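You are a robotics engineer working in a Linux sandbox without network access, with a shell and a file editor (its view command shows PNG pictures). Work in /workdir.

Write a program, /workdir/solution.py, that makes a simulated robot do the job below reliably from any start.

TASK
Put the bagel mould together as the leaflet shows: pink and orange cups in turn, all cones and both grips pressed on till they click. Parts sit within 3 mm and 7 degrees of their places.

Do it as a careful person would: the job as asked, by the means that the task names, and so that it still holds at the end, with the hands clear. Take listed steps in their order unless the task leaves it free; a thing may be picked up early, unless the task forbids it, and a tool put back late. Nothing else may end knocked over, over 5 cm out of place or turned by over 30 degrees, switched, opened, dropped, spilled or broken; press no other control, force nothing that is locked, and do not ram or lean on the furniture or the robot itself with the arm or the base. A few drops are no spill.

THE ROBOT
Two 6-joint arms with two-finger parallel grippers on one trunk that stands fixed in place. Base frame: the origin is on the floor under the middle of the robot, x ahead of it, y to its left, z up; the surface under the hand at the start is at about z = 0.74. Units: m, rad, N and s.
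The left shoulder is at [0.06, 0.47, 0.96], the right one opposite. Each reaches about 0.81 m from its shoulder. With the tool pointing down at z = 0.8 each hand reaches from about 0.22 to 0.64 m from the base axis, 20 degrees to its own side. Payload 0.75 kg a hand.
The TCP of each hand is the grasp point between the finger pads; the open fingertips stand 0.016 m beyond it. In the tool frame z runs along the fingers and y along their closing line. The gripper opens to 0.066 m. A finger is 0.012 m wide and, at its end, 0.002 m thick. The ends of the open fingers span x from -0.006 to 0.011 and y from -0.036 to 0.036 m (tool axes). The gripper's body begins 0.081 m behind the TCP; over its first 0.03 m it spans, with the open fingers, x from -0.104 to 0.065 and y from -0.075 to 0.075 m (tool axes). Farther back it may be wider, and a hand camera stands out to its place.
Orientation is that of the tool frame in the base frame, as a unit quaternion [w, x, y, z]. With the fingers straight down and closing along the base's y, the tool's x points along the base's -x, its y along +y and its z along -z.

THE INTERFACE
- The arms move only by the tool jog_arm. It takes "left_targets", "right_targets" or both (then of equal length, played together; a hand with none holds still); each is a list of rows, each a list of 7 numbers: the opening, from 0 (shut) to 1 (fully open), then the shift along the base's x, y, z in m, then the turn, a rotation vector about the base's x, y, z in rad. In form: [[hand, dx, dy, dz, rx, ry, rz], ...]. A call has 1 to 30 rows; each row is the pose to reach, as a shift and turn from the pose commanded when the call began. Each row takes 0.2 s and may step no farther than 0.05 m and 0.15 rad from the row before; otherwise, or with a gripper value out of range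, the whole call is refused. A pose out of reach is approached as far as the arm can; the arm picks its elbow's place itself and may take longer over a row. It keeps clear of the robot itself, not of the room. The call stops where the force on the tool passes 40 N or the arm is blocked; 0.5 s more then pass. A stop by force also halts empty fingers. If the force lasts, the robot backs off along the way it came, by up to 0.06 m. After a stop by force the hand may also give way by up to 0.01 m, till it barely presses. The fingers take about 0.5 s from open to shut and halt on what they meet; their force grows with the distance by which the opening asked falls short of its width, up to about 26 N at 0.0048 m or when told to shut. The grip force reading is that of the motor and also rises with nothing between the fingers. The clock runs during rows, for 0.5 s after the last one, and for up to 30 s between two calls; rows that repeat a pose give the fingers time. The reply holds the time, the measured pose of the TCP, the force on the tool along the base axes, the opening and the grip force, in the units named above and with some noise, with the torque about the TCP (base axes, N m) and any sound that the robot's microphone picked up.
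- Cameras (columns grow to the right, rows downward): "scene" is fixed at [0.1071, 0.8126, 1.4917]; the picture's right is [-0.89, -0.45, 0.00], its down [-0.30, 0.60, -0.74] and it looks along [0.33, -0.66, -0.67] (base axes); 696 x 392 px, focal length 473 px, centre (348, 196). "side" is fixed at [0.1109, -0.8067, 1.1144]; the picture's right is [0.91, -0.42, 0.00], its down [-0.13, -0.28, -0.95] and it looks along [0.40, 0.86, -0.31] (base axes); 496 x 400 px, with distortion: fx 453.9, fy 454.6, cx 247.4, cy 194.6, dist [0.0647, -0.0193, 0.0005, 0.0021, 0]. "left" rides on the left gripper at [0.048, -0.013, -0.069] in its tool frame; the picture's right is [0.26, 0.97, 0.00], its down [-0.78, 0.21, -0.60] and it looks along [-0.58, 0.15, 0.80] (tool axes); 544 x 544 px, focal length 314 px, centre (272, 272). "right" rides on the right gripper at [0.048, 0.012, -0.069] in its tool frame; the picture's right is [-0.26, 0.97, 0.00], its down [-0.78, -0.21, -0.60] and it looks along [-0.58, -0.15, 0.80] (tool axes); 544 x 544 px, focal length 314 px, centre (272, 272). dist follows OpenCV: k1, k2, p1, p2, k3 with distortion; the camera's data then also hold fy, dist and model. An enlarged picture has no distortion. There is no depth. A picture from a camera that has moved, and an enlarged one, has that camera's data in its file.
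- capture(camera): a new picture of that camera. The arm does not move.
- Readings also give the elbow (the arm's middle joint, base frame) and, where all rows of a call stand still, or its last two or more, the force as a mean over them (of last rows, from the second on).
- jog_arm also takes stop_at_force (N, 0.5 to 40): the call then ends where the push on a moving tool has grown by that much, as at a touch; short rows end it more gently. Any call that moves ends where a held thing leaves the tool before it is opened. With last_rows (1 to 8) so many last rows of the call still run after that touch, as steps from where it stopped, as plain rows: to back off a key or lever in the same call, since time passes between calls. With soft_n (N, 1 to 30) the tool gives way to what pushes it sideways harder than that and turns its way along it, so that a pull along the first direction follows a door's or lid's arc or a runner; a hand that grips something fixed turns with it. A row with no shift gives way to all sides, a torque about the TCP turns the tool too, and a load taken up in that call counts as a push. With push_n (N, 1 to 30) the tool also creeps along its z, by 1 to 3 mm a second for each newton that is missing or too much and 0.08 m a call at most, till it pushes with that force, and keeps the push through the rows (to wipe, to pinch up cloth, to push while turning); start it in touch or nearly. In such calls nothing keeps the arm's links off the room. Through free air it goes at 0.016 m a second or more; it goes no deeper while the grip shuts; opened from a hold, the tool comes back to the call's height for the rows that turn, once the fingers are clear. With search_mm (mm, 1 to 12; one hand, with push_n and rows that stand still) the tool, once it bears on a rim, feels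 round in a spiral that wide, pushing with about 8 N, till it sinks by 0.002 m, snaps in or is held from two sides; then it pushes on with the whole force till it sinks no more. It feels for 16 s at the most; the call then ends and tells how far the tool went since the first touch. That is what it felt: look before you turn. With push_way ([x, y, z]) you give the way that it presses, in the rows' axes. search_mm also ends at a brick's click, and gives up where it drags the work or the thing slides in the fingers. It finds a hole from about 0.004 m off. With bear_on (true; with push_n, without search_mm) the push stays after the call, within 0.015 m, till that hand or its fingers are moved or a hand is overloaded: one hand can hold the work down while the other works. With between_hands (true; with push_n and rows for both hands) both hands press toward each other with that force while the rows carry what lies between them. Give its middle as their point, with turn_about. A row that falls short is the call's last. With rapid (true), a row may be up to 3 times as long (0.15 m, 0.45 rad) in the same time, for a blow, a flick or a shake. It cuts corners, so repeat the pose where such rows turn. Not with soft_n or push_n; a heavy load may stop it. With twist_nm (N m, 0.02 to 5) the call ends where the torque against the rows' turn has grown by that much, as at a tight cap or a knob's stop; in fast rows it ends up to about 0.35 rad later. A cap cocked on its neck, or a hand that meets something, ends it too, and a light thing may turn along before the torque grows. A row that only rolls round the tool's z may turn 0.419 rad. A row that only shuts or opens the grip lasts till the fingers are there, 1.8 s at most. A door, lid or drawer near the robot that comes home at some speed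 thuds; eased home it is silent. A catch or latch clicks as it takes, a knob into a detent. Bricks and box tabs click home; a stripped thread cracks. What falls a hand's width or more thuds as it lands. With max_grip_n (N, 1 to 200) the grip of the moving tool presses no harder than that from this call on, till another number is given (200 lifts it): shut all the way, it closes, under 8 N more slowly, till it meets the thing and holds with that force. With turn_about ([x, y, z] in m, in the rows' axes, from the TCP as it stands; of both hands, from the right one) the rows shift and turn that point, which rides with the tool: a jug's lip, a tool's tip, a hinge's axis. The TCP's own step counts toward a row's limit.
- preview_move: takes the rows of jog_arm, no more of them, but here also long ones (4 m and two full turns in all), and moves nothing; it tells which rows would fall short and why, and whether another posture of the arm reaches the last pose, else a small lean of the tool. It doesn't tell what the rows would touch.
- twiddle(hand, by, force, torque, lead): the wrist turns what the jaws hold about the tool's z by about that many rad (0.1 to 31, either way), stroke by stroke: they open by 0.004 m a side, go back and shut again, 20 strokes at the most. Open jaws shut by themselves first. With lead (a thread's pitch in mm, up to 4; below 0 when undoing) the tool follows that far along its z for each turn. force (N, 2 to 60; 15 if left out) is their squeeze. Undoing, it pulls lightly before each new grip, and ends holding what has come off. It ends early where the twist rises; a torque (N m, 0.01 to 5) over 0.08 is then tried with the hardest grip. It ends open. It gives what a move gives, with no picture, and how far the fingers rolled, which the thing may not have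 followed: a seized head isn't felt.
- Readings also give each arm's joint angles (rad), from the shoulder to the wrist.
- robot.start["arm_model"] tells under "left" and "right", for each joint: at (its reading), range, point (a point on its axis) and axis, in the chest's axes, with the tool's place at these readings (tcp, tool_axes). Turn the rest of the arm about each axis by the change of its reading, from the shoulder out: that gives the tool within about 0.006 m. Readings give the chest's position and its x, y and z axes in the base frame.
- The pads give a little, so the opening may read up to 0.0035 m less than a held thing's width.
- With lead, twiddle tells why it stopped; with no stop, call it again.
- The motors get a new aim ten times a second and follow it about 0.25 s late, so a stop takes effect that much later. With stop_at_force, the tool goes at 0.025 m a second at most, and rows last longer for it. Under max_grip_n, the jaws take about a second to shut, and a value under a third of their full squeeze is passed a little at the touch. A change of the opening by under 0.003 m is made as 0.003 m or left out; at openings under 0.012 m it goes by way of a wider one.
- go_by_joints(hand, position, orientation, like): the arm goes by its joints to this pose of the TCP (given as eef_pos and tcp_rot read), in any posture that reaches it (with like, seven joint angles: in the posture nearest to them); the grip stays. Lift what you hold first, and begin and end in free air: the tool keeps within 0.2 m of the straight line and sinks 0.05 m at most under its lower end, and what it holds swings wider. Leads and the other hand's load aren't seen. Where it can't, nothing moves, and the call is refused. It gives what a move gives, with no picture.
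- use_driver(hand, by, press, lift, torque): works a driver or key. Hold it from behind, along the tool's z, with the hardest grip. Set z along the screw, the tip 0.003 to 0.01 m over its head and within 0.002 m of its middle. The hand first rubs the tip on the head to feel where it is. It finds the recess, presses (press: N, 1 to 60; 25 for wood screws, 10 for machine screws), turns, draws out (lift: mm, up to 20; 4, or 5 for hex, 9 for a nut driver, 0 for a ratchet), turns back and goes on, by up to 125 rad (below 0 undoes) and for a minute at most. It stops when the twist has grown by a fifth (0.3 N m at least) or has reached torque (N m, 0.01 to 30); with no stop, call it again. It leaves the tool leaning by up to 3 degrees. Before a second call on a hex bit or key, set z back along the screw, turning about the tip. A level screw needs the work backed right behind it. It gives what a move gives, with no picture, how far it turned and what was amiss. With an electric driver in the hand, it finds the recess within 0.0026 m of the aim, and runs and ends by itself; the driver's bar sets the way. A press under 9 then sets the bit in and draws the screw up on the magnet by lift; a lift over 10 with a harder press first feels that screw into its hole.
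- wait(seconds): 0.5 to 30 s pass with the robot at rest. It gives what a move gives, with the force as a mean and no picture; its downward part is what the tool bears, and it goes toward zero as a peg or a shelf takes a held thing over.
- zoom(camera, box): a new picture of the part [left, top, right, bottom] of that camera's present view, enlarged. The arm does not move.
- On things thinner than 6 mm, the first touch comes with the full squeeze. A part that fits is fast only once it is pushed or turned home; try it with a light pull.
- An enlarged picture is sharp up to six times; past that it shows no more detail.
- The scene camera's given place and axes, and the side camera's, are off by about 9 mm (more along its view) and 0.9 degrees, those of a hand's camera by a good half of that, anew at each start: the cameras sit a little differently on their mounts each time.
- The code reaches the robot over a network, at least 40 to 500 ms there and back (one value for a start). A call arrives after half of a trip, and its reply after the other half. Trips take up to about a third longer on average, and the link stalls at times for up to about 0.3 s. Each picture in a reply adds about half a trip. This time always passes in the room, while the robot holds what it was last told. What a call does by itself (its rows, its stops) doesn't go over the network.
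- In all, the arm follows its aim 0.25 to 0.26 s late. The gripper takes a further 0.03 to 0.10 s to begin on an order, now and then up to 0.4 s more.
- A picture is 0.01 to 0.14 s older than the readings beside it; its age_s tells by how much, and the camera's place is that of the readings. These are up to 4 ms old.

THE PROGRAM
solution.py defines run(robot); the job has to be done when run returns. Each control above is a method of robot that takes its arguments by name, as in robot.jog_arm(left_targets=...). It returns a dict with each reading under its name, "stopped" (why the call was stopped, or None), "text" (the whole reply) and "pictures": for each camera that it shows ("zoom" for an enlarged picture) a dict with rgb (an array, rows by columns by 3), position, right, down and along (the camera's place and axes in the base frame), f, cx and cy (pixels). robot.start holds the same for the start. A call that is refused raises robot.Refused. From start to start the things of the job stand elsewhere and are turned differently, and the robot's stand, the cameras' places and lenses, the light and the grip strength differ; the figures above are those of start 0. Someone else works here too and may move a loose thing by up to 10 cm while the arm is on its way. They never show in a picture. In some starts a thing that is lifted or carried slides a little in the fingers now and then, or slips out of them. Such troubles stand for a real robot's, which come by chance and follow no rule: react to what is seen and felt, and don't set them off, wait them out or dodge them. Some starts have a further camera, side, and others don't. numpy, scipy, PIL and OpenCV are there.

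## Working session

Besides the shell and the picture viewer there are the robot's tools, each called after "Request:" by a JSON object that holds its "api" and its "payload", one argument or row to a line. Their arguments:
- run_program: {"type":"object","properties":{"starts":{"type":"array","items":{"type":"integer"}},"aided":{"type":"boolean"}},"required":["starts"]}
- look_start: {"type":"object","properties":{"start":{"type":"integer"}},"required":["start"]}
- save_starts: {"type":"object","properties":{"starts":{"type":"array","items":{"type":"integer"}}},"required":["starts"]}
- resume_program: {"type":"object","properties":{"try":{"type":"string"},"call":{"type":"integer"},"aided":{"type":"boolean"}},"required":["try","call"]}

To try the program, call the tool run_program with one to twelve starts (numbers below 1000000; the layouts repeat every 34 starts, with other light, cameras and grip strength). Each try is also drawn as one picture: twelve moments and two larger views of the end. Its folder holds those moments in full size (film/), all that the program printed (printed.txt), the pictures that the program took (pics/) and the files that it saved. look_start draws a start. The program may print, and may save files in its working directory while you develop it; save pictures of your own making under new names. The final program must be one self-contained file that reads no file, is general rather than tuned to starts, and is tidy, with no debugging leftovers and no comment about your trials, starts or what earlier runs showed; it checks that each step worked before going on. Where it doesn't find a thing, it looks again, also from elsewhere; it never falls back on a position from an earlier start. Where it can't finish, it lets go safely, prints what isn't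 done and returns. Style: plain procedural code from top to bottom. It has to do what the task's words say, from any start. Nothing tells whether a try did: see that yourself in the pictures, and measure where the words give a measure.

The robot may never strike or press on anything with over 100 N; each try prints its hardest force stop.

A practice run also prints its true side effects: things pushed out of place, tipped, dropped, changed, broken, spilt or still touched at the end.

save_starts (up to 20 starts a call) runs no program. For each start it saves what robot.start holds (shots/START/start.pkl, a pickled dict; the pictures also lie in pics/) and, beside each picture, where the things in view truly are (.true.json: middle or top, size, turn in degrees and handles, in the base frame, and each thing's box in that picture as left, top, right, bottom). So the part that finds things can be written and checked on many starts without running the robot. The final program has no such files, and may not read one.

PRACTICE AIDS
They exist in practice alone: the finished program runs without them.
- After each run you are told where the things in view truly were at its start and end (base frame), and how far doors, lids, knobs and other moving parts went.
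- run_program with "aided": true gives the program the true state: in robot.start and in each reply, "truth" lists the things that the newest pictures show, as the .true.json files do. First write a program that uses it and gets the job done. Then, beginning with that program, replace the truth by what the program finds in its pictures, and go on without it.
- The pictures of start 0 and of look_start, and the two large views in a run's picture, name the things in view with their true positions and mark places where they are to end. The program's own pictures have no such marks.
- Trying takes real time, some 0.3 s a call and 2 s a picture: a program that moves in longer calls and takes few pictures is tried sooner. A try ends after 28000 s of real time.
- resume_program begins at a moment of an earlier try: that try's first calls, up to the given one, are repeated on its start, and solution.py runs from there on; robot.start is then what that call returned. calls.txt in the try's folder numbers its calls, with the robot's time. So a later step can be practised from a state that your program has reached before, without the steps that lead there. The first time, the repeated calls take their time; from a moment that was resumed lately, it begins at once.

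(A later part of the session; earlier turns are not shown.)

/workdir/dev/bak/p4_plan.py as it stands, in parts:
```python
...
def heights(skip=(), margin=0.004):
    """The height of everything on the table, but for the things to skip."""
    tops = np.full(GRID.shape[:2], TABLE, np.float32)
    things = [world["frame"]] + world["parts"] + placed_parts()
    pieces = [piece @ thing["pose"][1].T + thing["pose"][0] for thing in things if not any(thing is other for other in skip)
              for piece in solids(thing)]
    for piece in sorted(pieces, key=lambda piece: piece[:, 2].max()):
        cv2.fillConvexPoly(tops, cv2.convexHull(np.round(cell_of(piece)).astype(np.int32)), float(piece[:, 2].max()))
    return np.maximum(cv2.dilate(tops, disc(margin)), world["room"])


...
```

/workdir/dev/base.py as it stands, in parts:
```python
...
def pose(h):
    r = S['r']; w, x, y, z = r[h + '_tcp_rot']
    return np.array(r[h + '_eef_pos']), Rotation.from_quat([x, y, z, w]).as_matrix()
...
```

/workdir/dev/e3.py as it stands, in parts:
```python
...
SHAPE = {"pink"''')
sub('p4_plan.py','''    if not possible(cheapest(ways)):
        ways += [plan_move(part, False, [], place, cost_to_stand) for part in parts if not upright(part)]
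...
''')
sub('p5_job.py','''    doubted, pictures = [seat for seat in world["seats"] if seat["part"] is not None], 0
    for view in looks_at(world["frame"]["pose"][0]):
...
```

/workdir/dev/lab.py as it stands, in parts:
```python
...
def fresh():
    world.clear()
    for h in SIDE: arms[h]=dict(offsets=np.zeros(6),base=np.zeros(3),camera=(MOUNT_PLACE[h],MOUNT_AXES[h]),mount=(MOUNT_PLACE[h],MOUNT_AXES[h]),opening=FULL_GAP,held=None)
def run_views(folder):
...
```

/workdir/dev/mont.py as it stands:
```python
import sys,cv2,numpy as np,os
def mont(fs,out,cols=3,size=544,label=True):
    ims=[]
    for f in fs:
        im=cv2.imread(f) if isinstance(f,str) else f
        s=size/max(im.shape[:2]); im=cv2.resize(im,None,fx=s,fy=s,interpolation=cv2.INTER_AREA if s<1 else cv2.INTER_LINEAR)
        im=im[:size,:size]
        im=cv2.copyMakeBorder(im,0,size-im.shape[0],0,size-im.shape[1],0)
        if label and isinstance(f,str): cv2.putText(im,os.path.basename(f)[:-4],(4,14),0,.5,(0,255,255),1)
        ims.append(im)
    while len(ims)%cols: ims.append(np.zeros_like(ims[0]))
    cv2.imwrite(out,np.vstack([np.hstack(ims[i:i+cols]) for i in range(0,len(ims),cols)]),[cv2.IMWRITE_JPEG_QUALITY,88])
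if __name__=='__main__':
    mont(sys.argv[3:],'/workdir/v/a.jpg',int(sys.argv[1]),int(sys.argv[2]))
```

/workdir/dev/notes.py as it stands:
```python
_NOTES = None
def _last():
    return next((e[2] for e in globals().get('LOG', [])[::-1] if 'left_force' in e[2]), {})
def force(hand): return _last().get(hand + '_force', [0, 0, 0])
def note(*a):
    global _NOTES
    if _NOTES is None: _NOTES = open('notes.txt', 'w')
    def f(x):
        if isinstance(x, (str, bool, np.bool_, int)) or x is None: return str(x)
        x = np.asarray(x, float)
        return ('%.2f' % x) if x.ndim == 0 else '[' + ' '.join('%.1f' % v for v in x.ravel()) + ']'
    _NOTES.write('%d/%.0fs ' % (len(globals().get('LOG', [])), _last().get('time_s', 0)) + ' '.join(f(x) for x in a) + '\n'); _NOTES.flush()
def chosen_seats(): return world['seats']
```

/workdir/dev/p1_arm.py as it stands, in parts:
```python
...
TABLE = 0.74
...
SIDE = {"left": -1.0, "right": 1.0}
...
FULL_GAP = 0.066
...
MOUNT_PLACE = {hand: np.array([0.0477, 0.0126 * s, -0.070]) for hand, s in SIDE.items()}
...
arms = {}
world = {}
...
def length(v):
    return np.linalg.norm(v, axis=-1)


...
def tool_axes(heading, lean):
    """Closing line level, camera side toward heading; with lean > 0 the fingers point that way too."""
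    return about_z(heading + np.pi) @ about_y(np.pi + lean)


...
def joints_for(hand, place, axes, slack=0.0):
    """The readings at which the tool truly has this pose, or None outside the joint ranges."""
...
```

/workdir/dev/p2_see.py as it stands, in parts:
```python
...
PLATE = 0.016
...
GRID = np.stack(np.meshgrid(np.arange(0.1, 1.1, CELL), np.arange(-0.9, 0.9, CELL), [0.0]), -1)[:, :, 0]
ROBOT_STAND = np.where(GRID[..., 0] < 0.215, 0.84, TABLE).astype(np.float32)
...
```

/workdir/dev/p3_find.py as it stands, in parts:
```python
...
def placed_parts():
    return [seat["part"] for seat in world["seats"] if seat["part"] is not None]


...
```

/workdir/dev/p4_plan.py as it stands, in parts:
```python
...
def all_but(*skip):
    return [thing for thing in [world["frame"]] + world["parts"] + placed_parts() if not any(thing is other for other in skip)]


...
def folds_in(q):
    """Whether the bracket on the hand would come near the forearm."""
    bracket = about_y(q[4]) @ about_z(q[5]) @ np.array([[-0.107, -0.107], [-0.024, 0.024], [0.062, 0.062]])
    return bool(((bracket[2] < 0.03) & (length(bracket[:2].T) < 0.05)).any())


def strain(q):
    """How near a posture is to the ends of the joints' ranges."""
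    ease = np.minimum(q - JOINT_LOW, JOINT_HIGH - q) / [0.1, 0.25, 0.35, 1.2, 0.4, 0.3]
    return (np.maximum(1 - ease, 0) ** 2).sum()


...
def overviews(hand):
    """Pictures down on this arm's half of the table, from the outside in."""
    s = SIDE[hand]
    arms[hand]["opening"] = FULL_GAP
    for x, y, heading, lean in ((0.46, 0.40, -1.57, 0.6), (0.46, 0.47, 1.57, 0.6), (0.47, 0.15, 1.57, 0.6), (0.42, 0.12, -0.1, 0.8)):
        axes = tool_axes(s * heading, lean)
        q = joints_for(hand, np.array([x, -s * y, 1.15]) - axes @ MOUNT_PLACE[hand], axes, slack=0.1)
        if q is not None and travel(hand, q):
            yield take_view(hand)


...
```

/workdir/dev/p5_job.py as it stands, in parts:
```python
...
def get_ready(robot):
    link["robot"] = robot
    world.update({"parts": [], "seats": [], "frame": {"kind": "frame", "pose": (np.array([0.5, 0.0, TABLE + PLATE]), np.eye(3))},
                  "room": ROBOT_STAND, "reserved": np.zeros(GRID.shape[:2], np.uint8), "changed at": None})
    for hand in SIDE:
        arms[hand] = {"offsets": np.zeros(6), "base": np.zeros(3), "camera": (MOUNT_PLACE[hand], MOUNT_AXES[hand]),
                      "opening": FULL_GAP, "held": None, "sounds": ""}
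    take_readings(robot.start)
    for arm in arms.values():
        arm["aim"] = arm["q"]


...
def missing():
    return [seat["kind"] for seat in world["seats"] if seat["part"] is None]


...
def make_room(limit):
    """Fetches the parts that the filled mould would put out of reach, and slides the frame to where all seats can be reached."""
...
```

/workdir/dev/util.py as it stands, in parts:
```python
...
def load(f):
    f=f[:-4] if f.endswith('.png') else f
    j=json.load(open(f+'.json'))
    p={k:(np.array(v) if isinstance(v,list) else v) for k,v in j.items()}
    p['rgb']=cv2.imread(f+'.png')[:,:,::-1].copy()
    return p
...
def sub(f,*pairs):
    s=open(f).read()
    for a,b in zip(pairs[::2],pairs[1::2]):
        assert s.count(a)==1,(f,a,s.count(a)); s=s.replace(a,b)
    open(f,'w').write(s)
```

```bash
cd /workdir/dev; cat > x16.py <<'E'
import glob,pickle,sys,cv2,os,numpy as np
from mont import mont
ims=[]
for d in sorted(glob.glob('../runs/%s_*'%sys.argv[1])):
    L=pickle.load(open(d+'/log.pkl','rb')); fs=[f for f in sorted(glob.glob(d+'/pics/*.png'),key=lambda f:int(os.path.basename(f).split('_')[0])) if not os.path.basename(f).startswith('000')]
    caps=[i for i,(n,k,r) in enumerate(L) if n=='capture']
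    for l in open(d+'/notes.txt'):
        if 'FORCED' in l and l.split()[3] in sys.argv[2:]:
            c=int(l.split('/')[0]); k=[j for j,i in enumerate(caps) if i>=c][1]
            T=L[caps[k]][2]['truth']; kind=l.split()[3]
            print(d[12:],l.strip(),[(t['centre'],t['tilt']) for t in T if kind in t['name'] and (t['tilt']>2 or abs(t['centre'][2]-{'cone':.765,'grip':.765}.get(kind,.757))>0.0005)])
            im=cv2.imread(fs[k]); cv2.putText(im,d[12:]+' '+kind,(10,30),0,1,(0,255,255),2); ims.append(im[:420,60:480])
mont(ims,'/workdir/v/a.jpg',4,380)
E
python3 x16.py 015 cone grip
```

```text
start12 517/835s FORCED DROP cone 30.00 [([0.417, 0.106, 0.773], 70)]
start12 682/1274s FORCED DROP grip 15.00 [([0.323, 0.046, 0.748], 0), ([0.467, -0.108, 0.748], 180)]
start16 599/1105s FORCED DROP cone 0 [([0.461, 0.143, 0.766], 0)]
start16 732/1473s FORCED DROP grip 30.00 [([0.385, -0.357, 0.748], 0), ([0.505, -0.111, 0.748], 0)]
start18 572/971s FORCED DROP cone 0 [([0.424, 0.049, 0.767], 19)]
start18 740/1431s FORCED DROP grip 0 [([0.552, -0.129, 0.767], 90), ([0.447, -0.393, 0.748], 0)]
start26 562/936s FORCED DROP cone 30.00 [([0.389, -0.042, 0.748], 96)]
start26 622/1040s FORCED DROP grip 30.00 [([0.535, -0.382, 0.748], 0), ([0.542, -0.246, 0.767], 90)]
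start5 675/1111s FORCED DROP cone 0 [([0.447, 0.034, 0.767], 16)]
start5 841/1530s FORCED DROP grip 0 [([0.528, -0.165, 0.767], 90), ([0.572, -0.353, 0.748], 0)]
start6 551/880s FORCED DROP cone 50.00 [([0.488, -0.099, 0.765], 96)]
start6 690/1234s FORCED DROP grip 50.00 [([0.504, -0.263, 0.748], 0), ([0.481, -0.412, 0.748], 0)]
```

View /workdir/v/a.jpg

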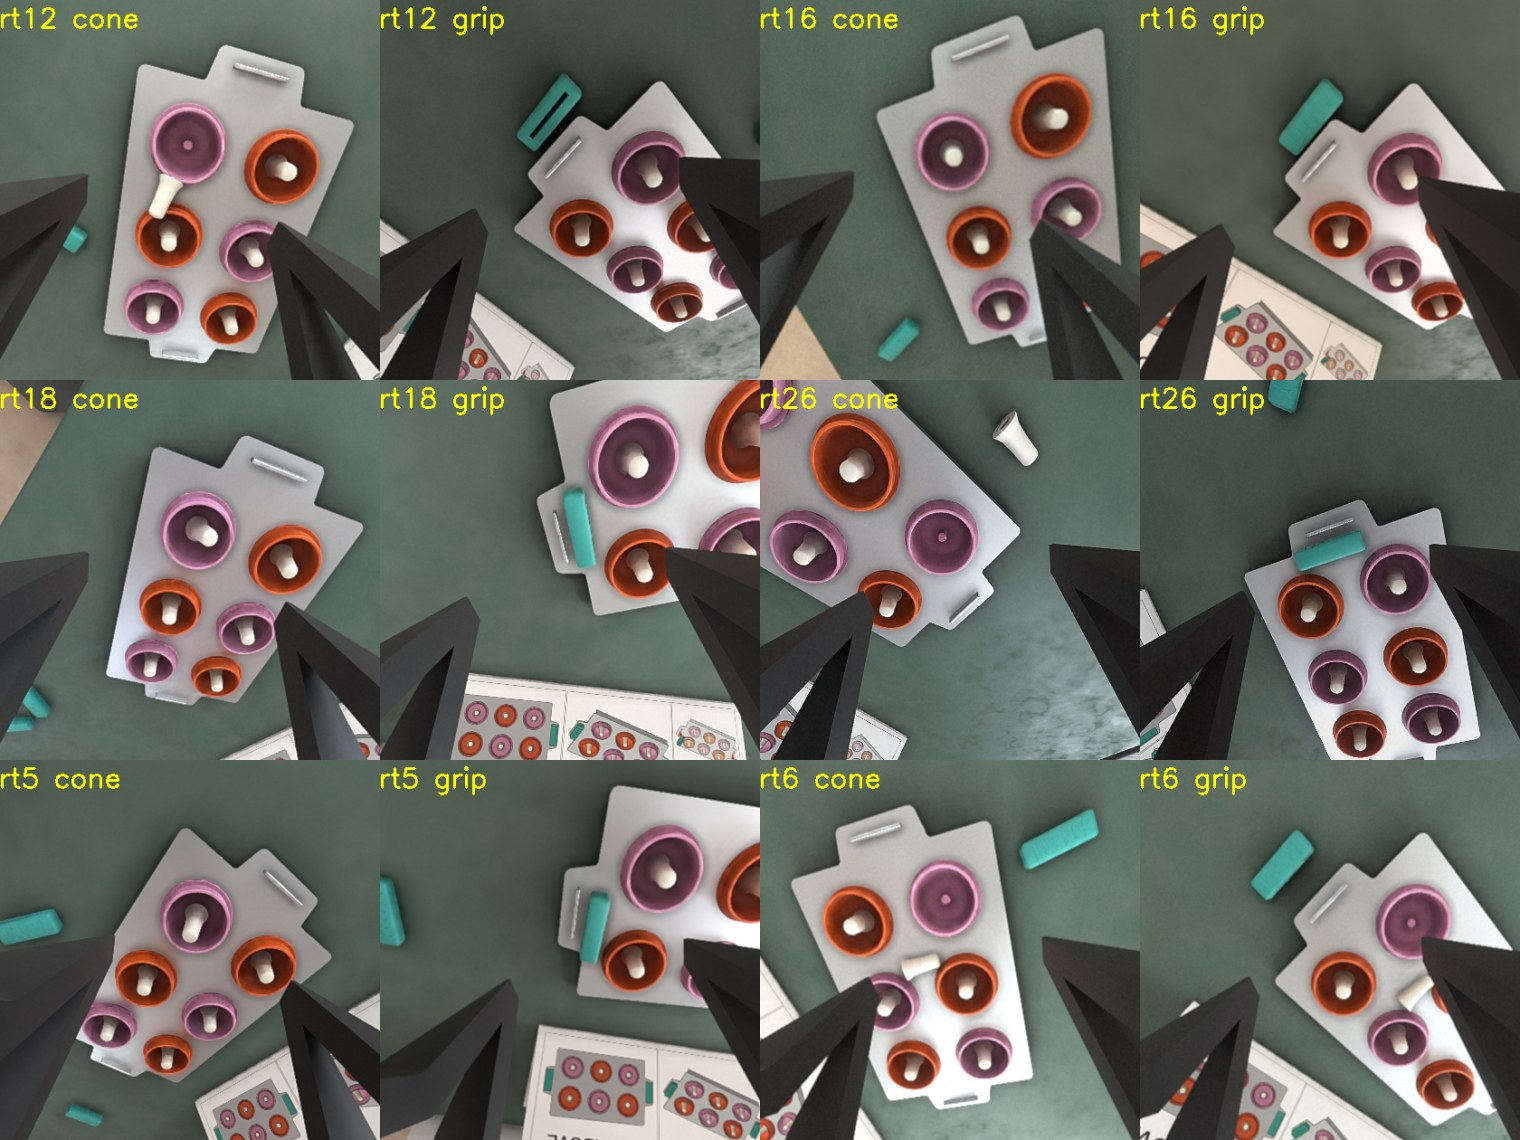

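```bash
cd /workdir/dev; for f in ../runs/01[1245]_*/notes.txt; do x=$(grep -E "NOT SEEN|CHANGED|INSPECT|DRAG|LOST|NO WAY|PINCH" $f | head -n 6 | awk '{split($1,a,"/"); printf "%s:%s ", a[2], $2}'); echo "$(echo $f | cut -d/ -f3) $x"; done | cut -c1-140; python3 - <<'E'
import glob,re
for f in sorted(glob.glob('../runs/01[124]_*/notes.txt')):
    for l in open(f):
        if ' seen [' in l:
            v=[float(x) for x in re.findall(r'-?\d+\.\d+',l.split('seen')[1])]
            if (v[0]**2+v[1]**2)**.5>14: print(f[8:-10],l.strip())
E
```

```text
011_start0 138s:NOT 176s:DRAG 199s:INSPECT 869s:INSPECT 1136s:INSPECT 
011_start10 167s:DRAG 178s:PINCH 180s:INSPECT 182s:DRAG 203s:INSPECT 212s:NOT 
011_start13 969s:INSPECT 1268s:INSPECT 
011_start15 371s:NOT 904s:INSPECT 
011_start2 752s:INSPECT 1007s:INSPECT 
011_start20 186s:NOT 533s:NOT 925s:INSPECT 
011_start24 134s:NOT 785s:NOT 815s:NOT 845s:NOT 971s:INSPECT 977s:NO 
011_start28 109s:DRAG 138s:INSPECT 352s:NOT 1085s:INSPECT 
011_start31 789s:INSPECT 795s:NO 897s:INSPECT 1004s:INSPECT 
011_start32 108s:DRAG 137s:INSPECT 409s:CHANGED 911s:INSPECT 
011_start33 244s:NOT 1043s:INSPECT 
011_start7 1026s:INSPECT 
012_start1 222s:NOT 887s:INSPECT 
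012_start11 173s:NOT 1335s:INSPECT 
012_start16 286s:NOT 619s:CHANGED 1000s:INSPECT 
012_start17 851s:INSPECT 
012_start19 1026s:INSPECT 
012_start21 288s:NOT 493s:CHANGED 928s:INSPECT 
012_start22 1073s:INSPECT 
012_start4 206s:INSPECT 1114s:INSPECT 
012_start5 933s:INSPECT 
012_start58 900s:INSPECT 
012_start8 191s:LOST 825s:PINCH 1013s:INSPECT 
012_start9 107s:DRAG 136s:INSPECT 153s:NOT 611s:PINCH 967s:INSPECT 
014_start23 917s:INSPECT 
014_start26 984s:INSPECT 
014_start29 105s:DRAG 133s:INSPECT 371s:CHANGED 375s:NOT 929s:INSPECT 
014_start37 116s:DRAG 150s:INSPECT 432s:NOT 976s:CHANGED 1053s:INSPECT 
014_start39 315s:PINCH 933s:INSPECT 
014_start40 1068s:INSPECT 
014_start43 104s:DRAG 130s:INSPECT 888s:INSPECT 
014_start45 938s:CHANGED 999s:INSPECT 
014_start46 487s:NOT 985s:INSPECT 
014_start50 1059s:INSPECT 
014_start52 853s:INSPECT 
014_start61 1130s:INSPECT 
015_start12 178s:LOST 304s:LOST 665s:LOST 841s:LOST 919s:NO 1001s:NO 
015_start16 213s:LOST 350s:LOST 380s:NOT 391s:CHANGED 413s:PINCH 428s:CHANGED 
015_start18 213s:LOST 339s:LOST 978s:LOST 1059s:NO 1140s:NO 1226s:NO 
015_start26 208s:LOST 336s:LOST 943s:LOST 1046s:LOST 1141s:NO 1150s:NOT 
015_start5 121s:NOT 197s:LOST 310s:LOST 341s:NOT 373s:NOT 404s:NOT 
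015_start6 188s:LOST 343s:LOST 885s:LOST 960s:NO 1043s:NO 1126s:NO 
011_start33 114/246s seen [-0.5 -14.9 -0.0] 0.76
012_start9 64/155s seen [11.0 12.2 0.9] 0.88
```

```bash
cd /workdir/dev; python3 - <<'E'
from util import sub
sub('p4_plan.py','''    return [thing for thing in [world["frame"]] + world["parts"] + placed_parts() if not any(thing is other for other in skip)]
''','''    things = [world["frame"]] + world["parts"] + placed_parts()
    return [thing for thing in things if thing["pose"] is not None and not any(thing is other for other in skip)]
''')
sub('p5_job.py','''"frame": {"kind": "frame", "pose": (np.array([0.5, 0.0, TABLE + PLATE]), np.eye(3))},
                  "room": ROBOT_STAND, "reserved": np.zeros(GRID.shape[:2], np.uint8), "changed at": None})''',
'''"frame": {"kind": "frame", "pose": None}, "room": ROBOT_STAND,
                  "reserved": np.zeros(GRID.shape[:2], np.uint8), "changed at": None})''')
sub('p5_job.py','''"opening": FULL_GAP, "held": None, "sounds": ""}''','''"opening": FULL_GAP, "held": None, "sounds": "", "surveys": 0}''')
sub('p4_plan.py','''    """Pictures down on this arm's half of the table, from the outside in."""
    s = SIDE[hand]
    arms[hand]["opening"] = FULL_GAP
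''','''    """Pictures down on this arm's half of the table, from the outside in, and from other places each time."""
    arm, s = arms[hand], SIDE[hand]
    shift = np.array([(0.0, 0.0, 0.0), (0.04, 0.03, -0.04), (-0.03, -0.02, -0.03)][arm["surveys"] % 3])
    arm["opening"], arm["surveys"] = FULL_GAP, arm["surveys"] + 1
''')
sub('p4_plan.py','''np.array([x, -s * y, 1.15]) - axes''','''(shift + [x, y, 1.15]) * [1, -s, 1] - axes''')
sub('lab.py',"opening=FULL_GAP,held=None)","opening=FULL_GAP,held=None,surveys=0)")
E
python3 - <<'E'
exec(open('lab.py').read()); fresh()
for sh in [(0,0,0),(0.04, 0.03, -0.04), (-0.03, -0.02, -0.03)]:
  for hand in ('right',):
    s=SIDE[hand]
    for x, y, heading, lean in ((0.46, 0.40, -1.57, 0.6), (0.46, 0.47, 1.57, 0.6), (0.47, 0.15, 1.57, 0.6), (0.42, 0.12, -0.1, 0.8)):
        axes = tool_axes(s * heading, lean)
        q = joints_for(hand, (np.array(sh) + [x, y, 1.15]) * [1, -s, 1] - axes @ MOUNT_PLACE[hand], axes, slack=0.1)
        print(sh,None if q is None else (q.round(2),folds_in(q),round(strain(q),2)))
E
cat > ribtest.py <<'E'
_wt, _wr, _st = work_toward, within_reach, {}
def work_toward(seat):
    global within_reach
    if missing().count("cone") == 4 and not _st:
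        _st["done"] = True; p0 = world["frame"]["pose"][0]
        within_reach = lambda pose, limit: length(pose[0] - p0) > 0.045 and _wr(pose, limit)
        _pd = plan_drag
        def once(h):
            global within_reach
            return _pd(h)
        _df = drag_frame
        def df(way):
            global within_reach
            within_reach = _wr; _df(way)
        globals()["drag_frame"] = df
        note("RIBTEST"); make_room(2.0); within_reach = _wr
    _wt(seat)
E
./build.sh 4000 p1_arm.py p2_see.py p3_find.py p4_plan.py p5_job.py notes.py ribtest.py
```

```text
(0, 0, 0) (array([ 0.42,  0.32,  1.24, -0.56,  1.81, -1.23]), False, np.float64(0.28))
(0, 0, 0) (array([-0.28,  0.15,  1.48,  0.58,  1.68,  1.3 ]), False, np.float64(0.04))
(0, 0, 0) (array([0.48, 0.31, 1.25, 0.54, 1.31, 1.98]), False, np.float64(0.0))
(0, 0, 0) (array([ 1.01,  0.29,  1.36, -0.77,  1.19, -1.85]), False, np.float64(0.0))
(0.04, 0.03, -0.04) (array([ 0.33,  0.42,  1.21, -0.57,  1.7 , -1.27]), False, np.float64(0.06))
(0.04, 0.03, -0.04) (array([-0.32,  0.32,  1.36,  0.57,  1.65,  1.24]), False, np.float64(0.02))
(0.04, 0.03, -0.04) (array([0.39, 0.4 , 1.24, 0.57, 1.29, 1.85]), False, np.float64(0.0))
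(0.04, 0.03, -0.04) (array([ 0.9 ,  0.31,  1.47, -0.79,  1.02, -1.84]), False, np.float64(0.0))
(-0.03, -0.02, -0.03) (array([ 0.49,  0.26,  1.43, -0.53,  1.74, -1.1 ]), False, np.float64(0.12))
(-0.03, -0.02, -0.03) (array([-0.25,  0.05,  1.71,  0.58,  1.55,  1.26]), False, np.float64(0.0))
(-0.03, -0.02, -0.03) (array([0.55, 0.26, 1.43, 0.55, 1.17, 1.98]), False, np.float64(0.0))
(-0.03, -0.02, -0.03) (array([ 1.09,  0.31,  1.43, -0.8 ,  1.18, -1.72]), False, np.float64(0.0))
```

Request:
{"api": "run_program", "payload": {
  "starts": [64,67,70,75,78,81,84,87,90,93],
  "aided": true
}}

```text
start 64: the program ran to its end; ended at 1067 s after 610 calls; force stops 0; side effects: none; picture: runs/016_start64/film.png
truly, at the start (base frame, m): mould frame middle [0.461, 0.005, 0.753], turned 156.0 degrees; pink ring cup middle [0.302, 0.21, 0.754], turned -15.0 degrees; orange ring cup middle [0.707, 0.288, 0.754], turned -38.0 degrees; pink ring cup middle [0.417, 0.375, 0.754], turned -170.0 degrees; orange ring cup middle [0.434, 0.222, 0.754], turned -46.0 degrees; pink ring cup middle [0.61, 0.322, 0.754], turned -101.0 degrees; orange ring cup middle [0.299, 0.309, 0.754], turned -143.0 degrees; centre cone middle [0.304, -0.19, 0.748], turned -180.0 degrees; centre cone middle [0.312, -0.408, 0.748], turned -32.0 degrees; centre cone middle [0.413, -0.23, 0.748], turned -94.0 degrees; centre cone middle [0.529, -0.182, 0.748], turned 135.0 degrees; centre cone middle [0.34, -0.272, 0.748], turned -77.0 degrees; centre cone middle [0.63, -0.29, 0.748], turned 69.0 degrees; end grip middle [0.408, -0.295, 0.748], turned -117.0 degrees; end grip middle [0.737, -0.317, 0.748], turned -88.0 degrees
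truly, at the end (base frame, m): mould frame middle [0.46, -0.043, 0.753], turned 159.0 degrees; pink ring cup middle [0.367, -0.052, 0.757], turned 3.0 degrees; orange ring cup middle [0.397, 0.027, 0.757], turned 3.0 degrees; pink ring cup middle [0.523, -0.113, 0.757], turned -123.0 degrees; orange ring cup middle [0.553, -0.035, 0.757], turned -5.0 degrees; pink ring cup middle [0.475, -0.005, 0.757], turned -132.0 degrees; orange ring cup middle [0.445, -0.083, 0.757], turned 65.0 degrees; centre cone middle [0.397, 0.027, 0.765], turned 23.0 degrees; centre cone middle [0.445, -0.083, 0.765], turned 121.0 degrees; centre cone middle [0.523, -0.113, 0.765], turned 121.0 degrees; centre cone middle [0.553, -0.035, 0.765], turned -10.0 degrees; centre cone middle [0.475, -0.005, 0.765], turned 147.0 degrees; centre cone middle [0.367, -0.052, 0.765], turned 162.0 degrees; end grip middle [0.598, -0.097, 0.765], turned 159.0 degrees; end grip middle [0.797, -0.371, 0.748], turned -92.0 degrees
Not done: these seats are empty: grip
real 1729 in calls 1673 calls 610 cpu 53

start 67: the program ran to its end; ended at 998 s after 594 calls; force stops 0; side effects: none; picture: runs/016_start67/film.png
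truly, at the start (base frame, m): mould frame middle [0.495, 0.03, 0.753], turned -90.0 degrees; pink ring cup middle [0.316, 0.212, 0.754], turned -80.0 degrees; orange ring cup middle [0.493, 0.261, 0.754], turned 4.0 degrees; pink ring cup middle [0.342, 0.063, 0.754], turned -154.0 degrees; orange ring cup middle [0.581, 0.284, 0.754], turned -4.0 degrees; pink ring cup middle [0.441, 0.364, 0.754], turned -129.0 degrees; orange ring cup middle [0.338, 0.353, 0.754], turned -22.0 degrees; centre cone middle [0.476, -0.181, 0.748], turned -87.0 degrees; centre cone middle [0.339, -0.132, 0.748], turned 39.0 degrees; centre cone middle [0.282, -0.238, 0.748], turned 152.0 degrees; centre cone middle [0.634, 0.053, 0.748], turned 108.0 degrees; centre cone middle [0.375, -0.304, 0.748], turned -166.0 degrees; centre cone middle [0.543, -0.366, 0.748], turned -13.0 degrees; end grip middle [0.595, -0.182, 0.748], turned -83.0 degrees; end grip middle [0.407, -0.389, 0.748], turned -115.0 degrees
truly, at the end (base frame, m): mould frame middle [0.535, 0.028, 0.753], turned -91.0 degrees; pink ring cup middle [0.495, 0.114, 0.757], turned -39.0 degrees; orange ring cup middle [0.575, -0.057, 0.757], turned 90.0 degrees; pink ring cup middle [0.491, -0.056, 0.757], turned -163.0 degrees; orange ring cup middle [0.58, 0.111, 0.757], turned -25.0 degrees; pink ring cup middle [0.577, 0.028, 0.757], turned 160.0 degrees; orange ring cup middle [0.493, 0.029, 0.757], turned 153.0 degrees; centre cone middle [0.575, -0.057, 0.765], turned 97.0 degrees; centre cone middle [0.491, -0.056, 0.765], turned 151.0 degrees; centre cone middle [0.495, 0.114, 0.765], turned -8.0 degrees; centre cone middle [0.577, 0.028, 0.765], turned 114.0 degrees; centre cone middle [0.58, 0.111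, 0.765], turned 38.0 degrees; centre cone middle [0.493, 0.029, 0.765], turned -54.0 degrees; end grip middle [0.539, 0.176, 0.765], turned -92.0 degrees; end grip middle [0.532, -0.12, 0.765], turned 88.0 degrees
The mould is complete.
real 1661 in calls 1585 calls 594 cpu 71

start 70: the program ran to its end; ended at 923 s after 593 calls; force stops 0; side effects: none; picture: runs/016_start70/film.png
truly, at the start (base frame, m): mould frame middle [0.545, 0.062, 0.753], turned 91.0 degrees; pink ring cup middle [0.386, 0.097, 0.754], turned 112.0 degrees; orange ring cup middle [0.478, 0.387, 0.754], turned -173.0 degrees; pink ring cup middle [0.504, 0.284, 0.754], turned -78.0 degrees; orange ring cup middle [0.385, 0.291, 0.754], turned -164.0 degrees; pink ring cup middle [0.67, 0.453, 0.754], turned 83.0 degrees; orange ring cup middle [0.336, 0.389, 0.754], turned 172.0 degrees; centre cone middle [0.343, -0.262, 0.748], turned -108.0 degrees; centre cone middle [0.605, -0.252, 0.748], turned -172.0 degrees; centre cone middle [0.299, -0.166, 0.748], turned -32.0 degrees; centre cone middle [0.352, -0.01, 0.748], turned -118.0 degrees; centre cone middle [0.489, -0.228, 0.748], turned -117.0 degrees; centre cone middle [0.362, -0.085, 0.748], turned 114.0 degrees; end grip middle [0.431, -0.141, 0.748], turned -55.0 degrees; end grip middle [0.685, -0.172, 0.748], turned -103.0 degrees
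truly, at the end (base frame, m): mould frame middle [0.582, 0.063, 0.753], turned 90.0 degrees; pink ring cup middle [0.54, 0.146, 0.757], turned 111.0 degrees; orange ring cup middle [0.625, -0.022, 0.757], turned 88.0 degrees; pink ring cup middle [0.625, 0.063, 0.757], turned -156.0 degrees; orange ring cup middle [0.623, 0.147, 0.757], turned 142.0 degrees; pink ring cup middle [0.541, -0.021, 0.757], turned 17.0 degrees; orange ring cup middle [0.54, 0.063, 0.757], turned 84.0 degrees; centre cone middle [0.541, -0.021, 0.765], turned 59.0 degrees; centre cone middle [0.54, 0.063, 0.765], turned 14.0 degrees; centre cone middle [0.623, 0.147, 0.765], turned 26.0 degrees; centre cone middle [0.54, 0.146, 0.765], turned 167.0 degrees; centre cone middle [0.625, -0.022, 0.765], turned 61.0 degrees; centre cone middle [0.625, 0.063, 0.765], turned 8.0 degrees; end grip middle [0.581, 0.211, 0.765], turned -89.0 degrees; end grip middle [0.583, -0.085, 0.765], turned -89.0 degrees
The mould is complete.
real 1467 in calls 1423 calls 593 cpu 47

start 75: the program ran to its end; ended at 984 s after 654 calls; force stops 0; side effects: none; picture: runs/016_start75/film.png
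truly, at the start (base frame, m): mould frame middle [0.529, 0.092, 0.753], turned -91.0 degrees; pink ring cup middle [0.336, 0.228, 0.754], turned -129.0 degrees; orange ring cup middle [0.483, 0.304, 0.754], turned -175.0 degrees; pink ring cup middle [0.663, 0.447, 0.754], turned -95.0 degrees; orange ring cup middle [0.338, 0.083, 0.754], turned -113.0 degrees; pink ring cup middle [0.301, 0.439, 0.754], turned -57.0 degrees; orange ring cup middle [0.551, 0.418, 0.754], turned -145.0 degrees; centre cone middle [0.68, -0.184, 0.748], turned 44.0 degrees; centre cone middle [0.523, -0.11, 0.748], turned -118.0 degrees; centre cone middle [0.34, -0.278, 0.748], turned 91.0 degrees; centre cone middle [0.337, -0.144, 0.748], turned -136.0 degrees; centre cone middle [0.336, -0.041, 0.748], turned -126.0 degrees; centre cone middle [0.43, -0.239, 0.748], turned -174.0 degrees; end grip middle [0.54, -0.228, 0.748], turned 42.0 degrees; end grip middle [0.666, -0.299, 0.748], turned 20.0 degrees
truly, at the end (base frame, m): mould frame middle [0.489, 0.06, 0.753], turned -93.0 degrees; pink ring cup middle [0.441, -0.021, 0.757], turned -106.0 degrees; orange ring cup middle [0.447, 0.063, 0.757], turned 175.0 degrees; pink ring cup middle [0.451, 0.147, 0.757], turned -137.0 degrees; orange ring cup middle [0.535, 0.141, 0.757], turned -69.0 degrees; pink ring cup middle [0.531, 0.058, 0.757], turned -6.0 degrees; orange ring cup middle [0.526, -0.026, 0.757], turned -146.0 degrees; centre cone middle [0.441, -0.021, 0.765], turned 150.0 degrees; centre cone middle [0.535, 0.141, 0.765], turned 144.0 degrees; centre cone middle [0.526, -0.026, 0.765], turned 4.0 degrees; centre cone middle [0.447, 0.063, 0.765], turned 1.0 degrees; centre cone middle [0.451, 0.147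, 0.765], turned -93.0 degrees; centre cone middle [0.531, 0.058, 0.765], turned -73.0 degrees; end grip middle [0.497, 0.208, 0.765], turned 86.0 degrees; end grip middle [0.481, -0.087, 0.765], turned 86.0 degrees
The mould is complete.
real 1658 in calls 1590 calls 654 cpu 67

start 78: the program ran to its end; ended at 1091 s after 709 calls; force stops 0; side effects: none; picture: runs/016_start78/film.png
truly, at the start (base frame, m): mould frame middle [0.585, -0.05, 0.753], turned -92.0 degrees; pink ring cup middle [0.37, 0.19, 0.754], turned 46.0 degrees; orange ring cup middle [0.642, 0.192, 0.754], turned -34.0 degrees; pink ring cup middle [0.599, 0.41, 0.754], turned -11.0 degrees; orange ring cup middle [0.512, 0.189, 0.754], turned 3.0 degrees; pink ring cup middle [0.41, 0.295, 0.754], turned 32.0 degrees; orange ring cup middle [0.412, 0.03, 0.754], turned -178.0 degrees; centre cone middle [0.43, -0.301, 0.748], turned 167.0 degrees; centre cone middle [0.447, -0.105, 0.748], turned -23.0 degrees; centre cone middle [0.439, -0.182, 0.748], turned -73.0 degrees; centre cone middle [0.555, -0.414, 0.748], turned 45.0 degrees; centre cone middle [0.706, -0.393, 0.748], turned 104.0 degrees; centre cone middle [0.341, -0.079, 0.748], turned 129.0 degrees; end grip middle [0.604, -0.323, 0.748], turned -3.0 degrees; end grip middle [0.64, -0.504, 0.748], turned -78.0 degrees
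truly, at the end (base frame, m): mould frame middle [0.521, -0.053, 0.753], turned -78.0 degrees; pink ring cup middle [0.562, -0.044, 0.757], turned 33.0 degrees; orange ring cup middle [0.48, -0.063, 0.757], turned -28.0 degrees; pink ring cup middle [0.498, -0.145, 0.757], turned -113.0 degrees; orange ring cup middle [0.544, 0.039, 0.757], turned 61.0 degrees; pink ring cup middle [0.462, 0.02, 0.757], turned 87.0 degrees; orange ring cup middle [0.579, -0.127, 0.757], turned 111.0 degrees; centre cone middle [0.579, -0.127, 0.765], turned 21.0 degrees; centre cone middle [0.544, 0.039, 0.765], turned -170.0 degrees; centre cone middle [0.562, -0.044, 0.765], turned 55.0 degrees; centre cone middle [0.48, -0.063, 0.765], turned 80.0 degrees; centre cone middle [0.498, -0.145, 0.765], turned 124.0 degrees; centre cone middle [0.462, 0.02, 0.765], turned -92.0 degrees; end grip middle [0.552, -0.198, 0.765], turned 104.0 degrees; end grip middle [0.489, 0.091, 0.765], turned 104.0 degrees
The mould is complete.
real 1680 in calls 1626 calls 709 cpu 57

start 81: the program ran to its end; ended at 1213 s after 750 calls; force stops 0; side effects: none; picture: runs/016_start81/film.png
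truly, at the start (base frame, m): mould frame middle [0.502, -0.003, 0.753], turned 100.0 degrees; pink ring cup middle [0.292, 0.241, 0.754], turned -168.0 degrees; orange ring cup middle [0.494, 0.258, 0.754], turned 170.0 degrees; pink ring cup middle [0.483, 0.346, 0.754], turned -177.0 degrees; orange ring cup middle [0.605, 0.299, 0.754], turned 62.0 degrees; pink ring cup middle [0.399, 0.532, 0.754], turned -46.0 degrees; orange ring cup middle [0.639, 0.414, 0.754], turned -141.0 degrees; centre cone middle [0.408, -0.314, 0.748], turned -58.0 degrees; centre cone middle [0.311, -0.001, 0.748], turned -142.0 degrees; centre cone middle [0.41, -0.434, 0.748], turned -132.0 degrees; centre cone middle [0.322, 0.083, 0.748], turned 44.0 degrees; centre cone middle [0.298, -0.235, 0.748], turned 143.0 degrees; centre cone middle [0.696, -0.2, 0.748], turned -21.0 degrees; end grip middle [0.292, -0.345, 0.748], turned 174.0 degrees; end grip middle [0.567, -0.291, 0.748], turned 17.0 degrees
truly, at the end (base frame, m): mould frame middle [0.46, -0.033, 0.753], turned 102.0 degrees; pink ring cup middle [0.501, -0.024, 0.757], turned -104.0 degrees; orange ring cup middle [0.519, -0.105, 0.757], turned 19.0 degrees; pink ring cup middle [0.436, -0.124, 0.757], turned -124.0 degrees; orange ring cup middle [0.484, 0.058, 0.757], turned -6.0 degrees; pink ring cup middle [0.401, 0.041, 0.757], turned -141.0 degrees; orange ring cup middle [0.418, -0.042, 0.757], turned 162.0 degrees; centre cone middle [0.484, 0.058, 0.765], turned -10.0 degrees; centre cone middle [0.401, 0.041, 0.765], turned 9.0 degrees; centre cone middle [0.436, -0.124, 0.765], turned 142.0 degrees; centre cone middle [0.501, -0.024, 0.765], turned 165.0 degrees; centre cone middle [0.418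, -0.042, 0.765], turned -67.0 degrees; centre cone middle [0.519, -0.105, 0.765], turned 53.0 degrees; end grip middle [0.429, 0.112, 0.765], turned -78.0 degrees; end grip middle [0.491, -0.178, 0.765], turned 101.0 degrees
The mould is complete.
real 1869 in calls 1805 calls 750 cpu 64

start 84: the program ran to its end; ended at 1218 s after 623 calls; force stops 0; side effects: none; picture: runs/016_start84/film.png
truly, at the start (base frame, m): mould frame middle [0.504, 0.065, 0.753], turned 93.0 degrees; pink ring cup middle [0.338, 0.164, 0.754], turned -91.0 degrees; orange ring cup middle [0.727, 0.39, 0.754], turned 89.0 degrees; pink ring cup middle [0.473, 0.425, 0.754], turned 80.0 degrees; orange ring cup middle [0.4, 0.296, 0.754], turned 34.0 degrees; pink ring cup middle [0.522, 0.283, 0.754], turned -7.0 degrees; orange ring cup middle [0.286, 0.375, 0.754], turned 3.0 degrees; centre cone middle [0.347, 0.028, 0.748], turned 108.0 degrees; centre cone middle [0.51, -0.159, 0.748], turned -5.0 degrees; centre cone middle [0.503, -0.35, 0.748], turned 59.0 degrees; centre cone middle [0.629, -0.352, 0.748], turned -96.0 degrees; centre cone middle [0.276, -0.097, 0.748], turned -130.0 degrees; centre cone middle [0.582, -0.212, 0.748], turned -104.0 degrees; end grip middle [0.385, -0.357, 0.748], turned 56.0 degrees; end grip middle [0.346, -0.054, 0.748], turned 127.0 degrees
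truly, at the end (base frame, m): mould frame middle [0.536, 0.041, 0.753], turned 96.0 degrees; pink ring cup middle [0.485, 0.121, 0.757], turned -97.0 degrees; orange ring cup middle [0.493, 0.038, 0.757], turned -4.0 degrees; pink ring cup middle [0.578, 0.045, 0.757], turned -17.0 degrees; orange ring cup middle [0.586, -0.038, 0.757], turned -35.0 degrees; pink ring cup middle [0.501, -0.047, 0.757], turned -62.0 degrees; orange ring cup middle [0.569, 0.129, 0.757], turned -71.0 degrees; centre cone middle [0.578, 0.045, 0.765], turned -77.0 degrees; centre cone middle [0.485, 0.121, 0.765], turned -16.0 degrees; centre cone middle [0.501, -0.047, 0.765], turned -54.0 degrees; centre cone middle [0.569, 0.129, 0.765], turned 36.0 degrees; centre cone middle [0.493, 0.038, 0.765], turned 32.0 degrees; centre cone middle [0.586, -0.038, 0.765], turned 99.0 degrees; end grip middle [0.55, -0.106, 0.765], turned -84.0 degrees; end grip middle [0.521, 0.189, 0.765], turned -84.0 degrees
The mould is complete.
real 1778 in calls 1711 calls 623 cpu 65

start 87: the program ran to its end; ended at 1110 s after 672 calls; force stops 0; side effects: none; picture: runs/016_start87/film.png
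truly, at the start (base frame, m): mould frame middle [0.495, -0.07, 0.753], turned -90.0 degrees; pink ring cup middle [0.326, 0.092, 0.754], turned 124.0 degrees; orange ring cup middle [0.57, 0.17, 0.754], turned -71.0 degrees; pink ring cup middle [0.458, 0.157, 0.754], turned -93.0 degrees; orange ring cup middle [0.582, 0.386, 0.754], turned -85.0 degrees; pink ring cup middle [0.659, 0.227, 0.754], turned 0.0 degrees; orange ring cup middle [0.442, 0.259, 0.754], turned -129.0 degrees; centre cone middle [0.307, -0.218, 0.748], turned 37.0 degrees; centre cone middle [0.509, -0.279, 0.748], turned -177.0 degrees; centre cone middle [0.639, -0.234, 0.748], turned 4.0 degrees; centre cone middle [0.628, -0.326, 0.748], turned -165.0 degrees; centre cone middle [0.292, -0.115, 0.748], turned 162.0 degrees; centre cone middle [0.284, -0.28, 0.748], turned 81.0 degrees; end grip middle [0.425, -0.477, 0.748], turned -118.0 degrees; end grip middle [0.341, -0.345, 0.748], turned -139.0 degrees
truly, at the end (base frame, m): mould frame middle [0.535, -0.041, 0.753], turned -91.0 degrees; pink ring cup middle [0.576, -0.041, 0.757], turned 130.0 degrees; orange ring cup middle [0.574, -0.125, 0.757], turned -172.0 degrees; pink ring cup middle [0.494, 0.044, 0.757], turned -17.0 degrees; orange ring cup middle [0.492, -0.04, 0.757], turned 169.0 degrees; pink ring cup middle [0.49, -0.124, 0.757], turned -47.0 degrees; orange ring cup middle [0.579, 0.042, 0.757], turned 155.0 degrees; centre cone middle [0.576, -0.041, 0.765], turned 94.0 degrees; centre cone middle [0.579, 0.042, 0.765], turned 8.0 degrees; centre cone middle [0.492, -0.04, 0.765], turned 130.0 degrees; centre cone middle [0.49, -0.124, 0.765], turned -49.0 degrees; centre cone middle [0.494, 0.044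, 0.765], turned 30.0 degrees; centre cone middle [0.574, -0.125, 0.765], turned 10.0 degrees; end grip middle [0.531, -0.189, 0.765], turned 89.0 degrees; end grip middle [0.538, 0.107, 0.765], turned -91.0 degrees
The mould is complete.
real 1680 in calls 1611 calls 672 cpu 67

start 90: the program ran to its end; ended at 1185 s after 678 calls; force stops 0; side effects: none; picture: runs/016_start90/film.png
truly, at the start (base frame, m): mould frame middle [0.531, 0.011, 0.753], turned 83.0 degrees; pink ring cup middle [0.297, 0.163, 0.754], turned 174.0 degrees; orange ring cup middle [0.454, 0.414, 0.754], turned 152.0 degrees; pink ring cup middle [0.494, 0.254, 0.754], turned 102.0 degrees; orange ring cup middle [0.324, 0.067, 0.754], turned -58.0 degrees; pink ring cup middle [0.606, 0.332, 0.754], turned -11.0 degrees; orange ring cup middle [0.315, 0.273, 0.754], turned -114.0 degrees; centre cone middle [0.355, -0.068, 0.748], turned -176.0 degrees; centre cone middle [0.286, -0.485, 0.748], turned -115.0 degrees; centre cone middle [0.387, -0.242, 0.748], turned -50.0 degrees; centre cone middle [0.386, -0.018, 0.748], turned 103.0 degrees; centre cone middle [0.518, -0.343, 0.748], turned 37.0 degrees; centre cone middle [0.654, -0.296, 0.748], turned -93.0 degrees; end grip middle [0.462, -0.231, 0.748], turned 84.0 degrees; end grip middle [0.394, -0.303, 0.748], turned 109.0 degrees
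truly, at the end (base frame, m): mould frame middle [0.57, -0.012, 0.753], turned 85.0 degrees; pink ring cup middle [0.611, -0.015, 0.757], turned -112.0 degrees; orange ring cup middle [0.528, -0.007, 0.757], turned -177.0 degrees; pink ring cup middle [0.519, -0.092, 0.757], turned 108.0 degrees; orange ring cup middle [0.619, 0.068, 0.757], turned -2.0 degrees; pink ring cup middle [0.535, 0.076, 0.757], turned -56.0 degrees; orange ring cup middle [0.604, -0.098, 0.757], turned 116.0 degrees; centre cone middle [0.528, -0.007, 0.765], turned 53.0 degrees; centre cone middle [0.519, -0.092, 0.765], turned -9.0 degrees; centre cone middle [0.611, -0.015, 0.765], turned -86.0 degrees; centre cone middle [0.619, 0.068, 0.765], turned -63.0 degrees; centre cone middle [0.535, 0.076, 0.765], turned -84.0 degrees; centre cone middle [0.604, -0.098, 0.765], turned 34.0 degrees; end grip middle [0.556, -0.159, 0.765], turned 85.0 degrees; end grip middle [0.583, 0.136, 0.765], turned 84.0 degrees
The mould is complete.
real 1771 in calls 1704 calls 678 cpu 65

start 93: the program ran to its end; ended at 930 s after 594 calls; force stops 0; side effects: none; picture: runs/016_start93/film.png
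truly, at the start (base frame, m): mould frame middle [0.513, -0.122, 0.753], turned -88.0 degrees; pink ring cup middle [0.52, 0.098, 0.754], turned 22.0 degrees; orange ring cup middle [0.342, 0.065, 0.754], turned 0.0 degrees; pink ring cup middle [0.525, 0.364, 0.754], turned 72.0 degrees; orange ring cup middle [0.412, 0.159, 0.754], turned -98.0 degrees; pink ring cup middle [0.626, 0.142, 0.754], turned -116.0 degrees; orange ring cup middle [0.328, 0.16, 0.754], turned 180.0 degrees; centre cone middle [0.663, -0.203, 0.748], turned -168.0 degrees; centre cone middle [0.544, -0.518, 0.748], turned 68.0 degrees; centre cone middle [0.673, -0.294, 0.748], turned 11.0 degrees; centre cone middle [0.346, -0.529, 0.748], turned 99.0 degrees; centre cone middle [0.422, -0.347, 0.748], turned -46.0 degrees; centre cone middle [0.362, -0.344, 0.748], turned -84.0 degrees; end grip middle [0.417, -0.419, 0.748], turned -67.0 degrees; end grip middle [0.669, -0.362, 0.748], turned 159.0 degrees
truly, at the end (base frame, m): mould frame middle [0.473, -0.15, 0.753], turned -90.0 degrees; pink ring cup middle [0.515, -0.15, 0.757], turned 10.0 degrees; orange ring cup middle [0.516, -0.234, 0.757], turned -30.0 degrees; pink ring cup middle [0.431, -0.066, 0.757], turned -21.0 degrees; orange ring cup middle [0.431, -0.149, 0.757], turned -82.0 degrees; pink ring cup middle [0.431, -0.234, 0.757], turned -147.0 degrees; orange ring cup middle [0.516, -0.066, 0.757], turned 144.0 degrees; centre cone middle [0.516, -0.234, 0.765], turned -61.0 degrees; centre cone middle [0.431, -0.234, 0.765], turned -76.0 degrees; centre cone middle [0.431, -0.066, 0.765], turned 174.0 degrees; centre cone middle [0.431, -0.149, 0.765], turned -54.0 degrees; centre cone middle [0.515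, -0.15, 0.765], turned 142.0 degrees; centre cone middle [0.516, -0.066, 0.765], turned 145.0 degrees; end grip middle [0.474, -0.298, 0.765], turned -90.0 degrees; end grip middle [0.473, -0.002, 0.765], turned 90.0 degrees
The mould is complete.
real 1592 in calls 1542 calls 594 cpu 47
```

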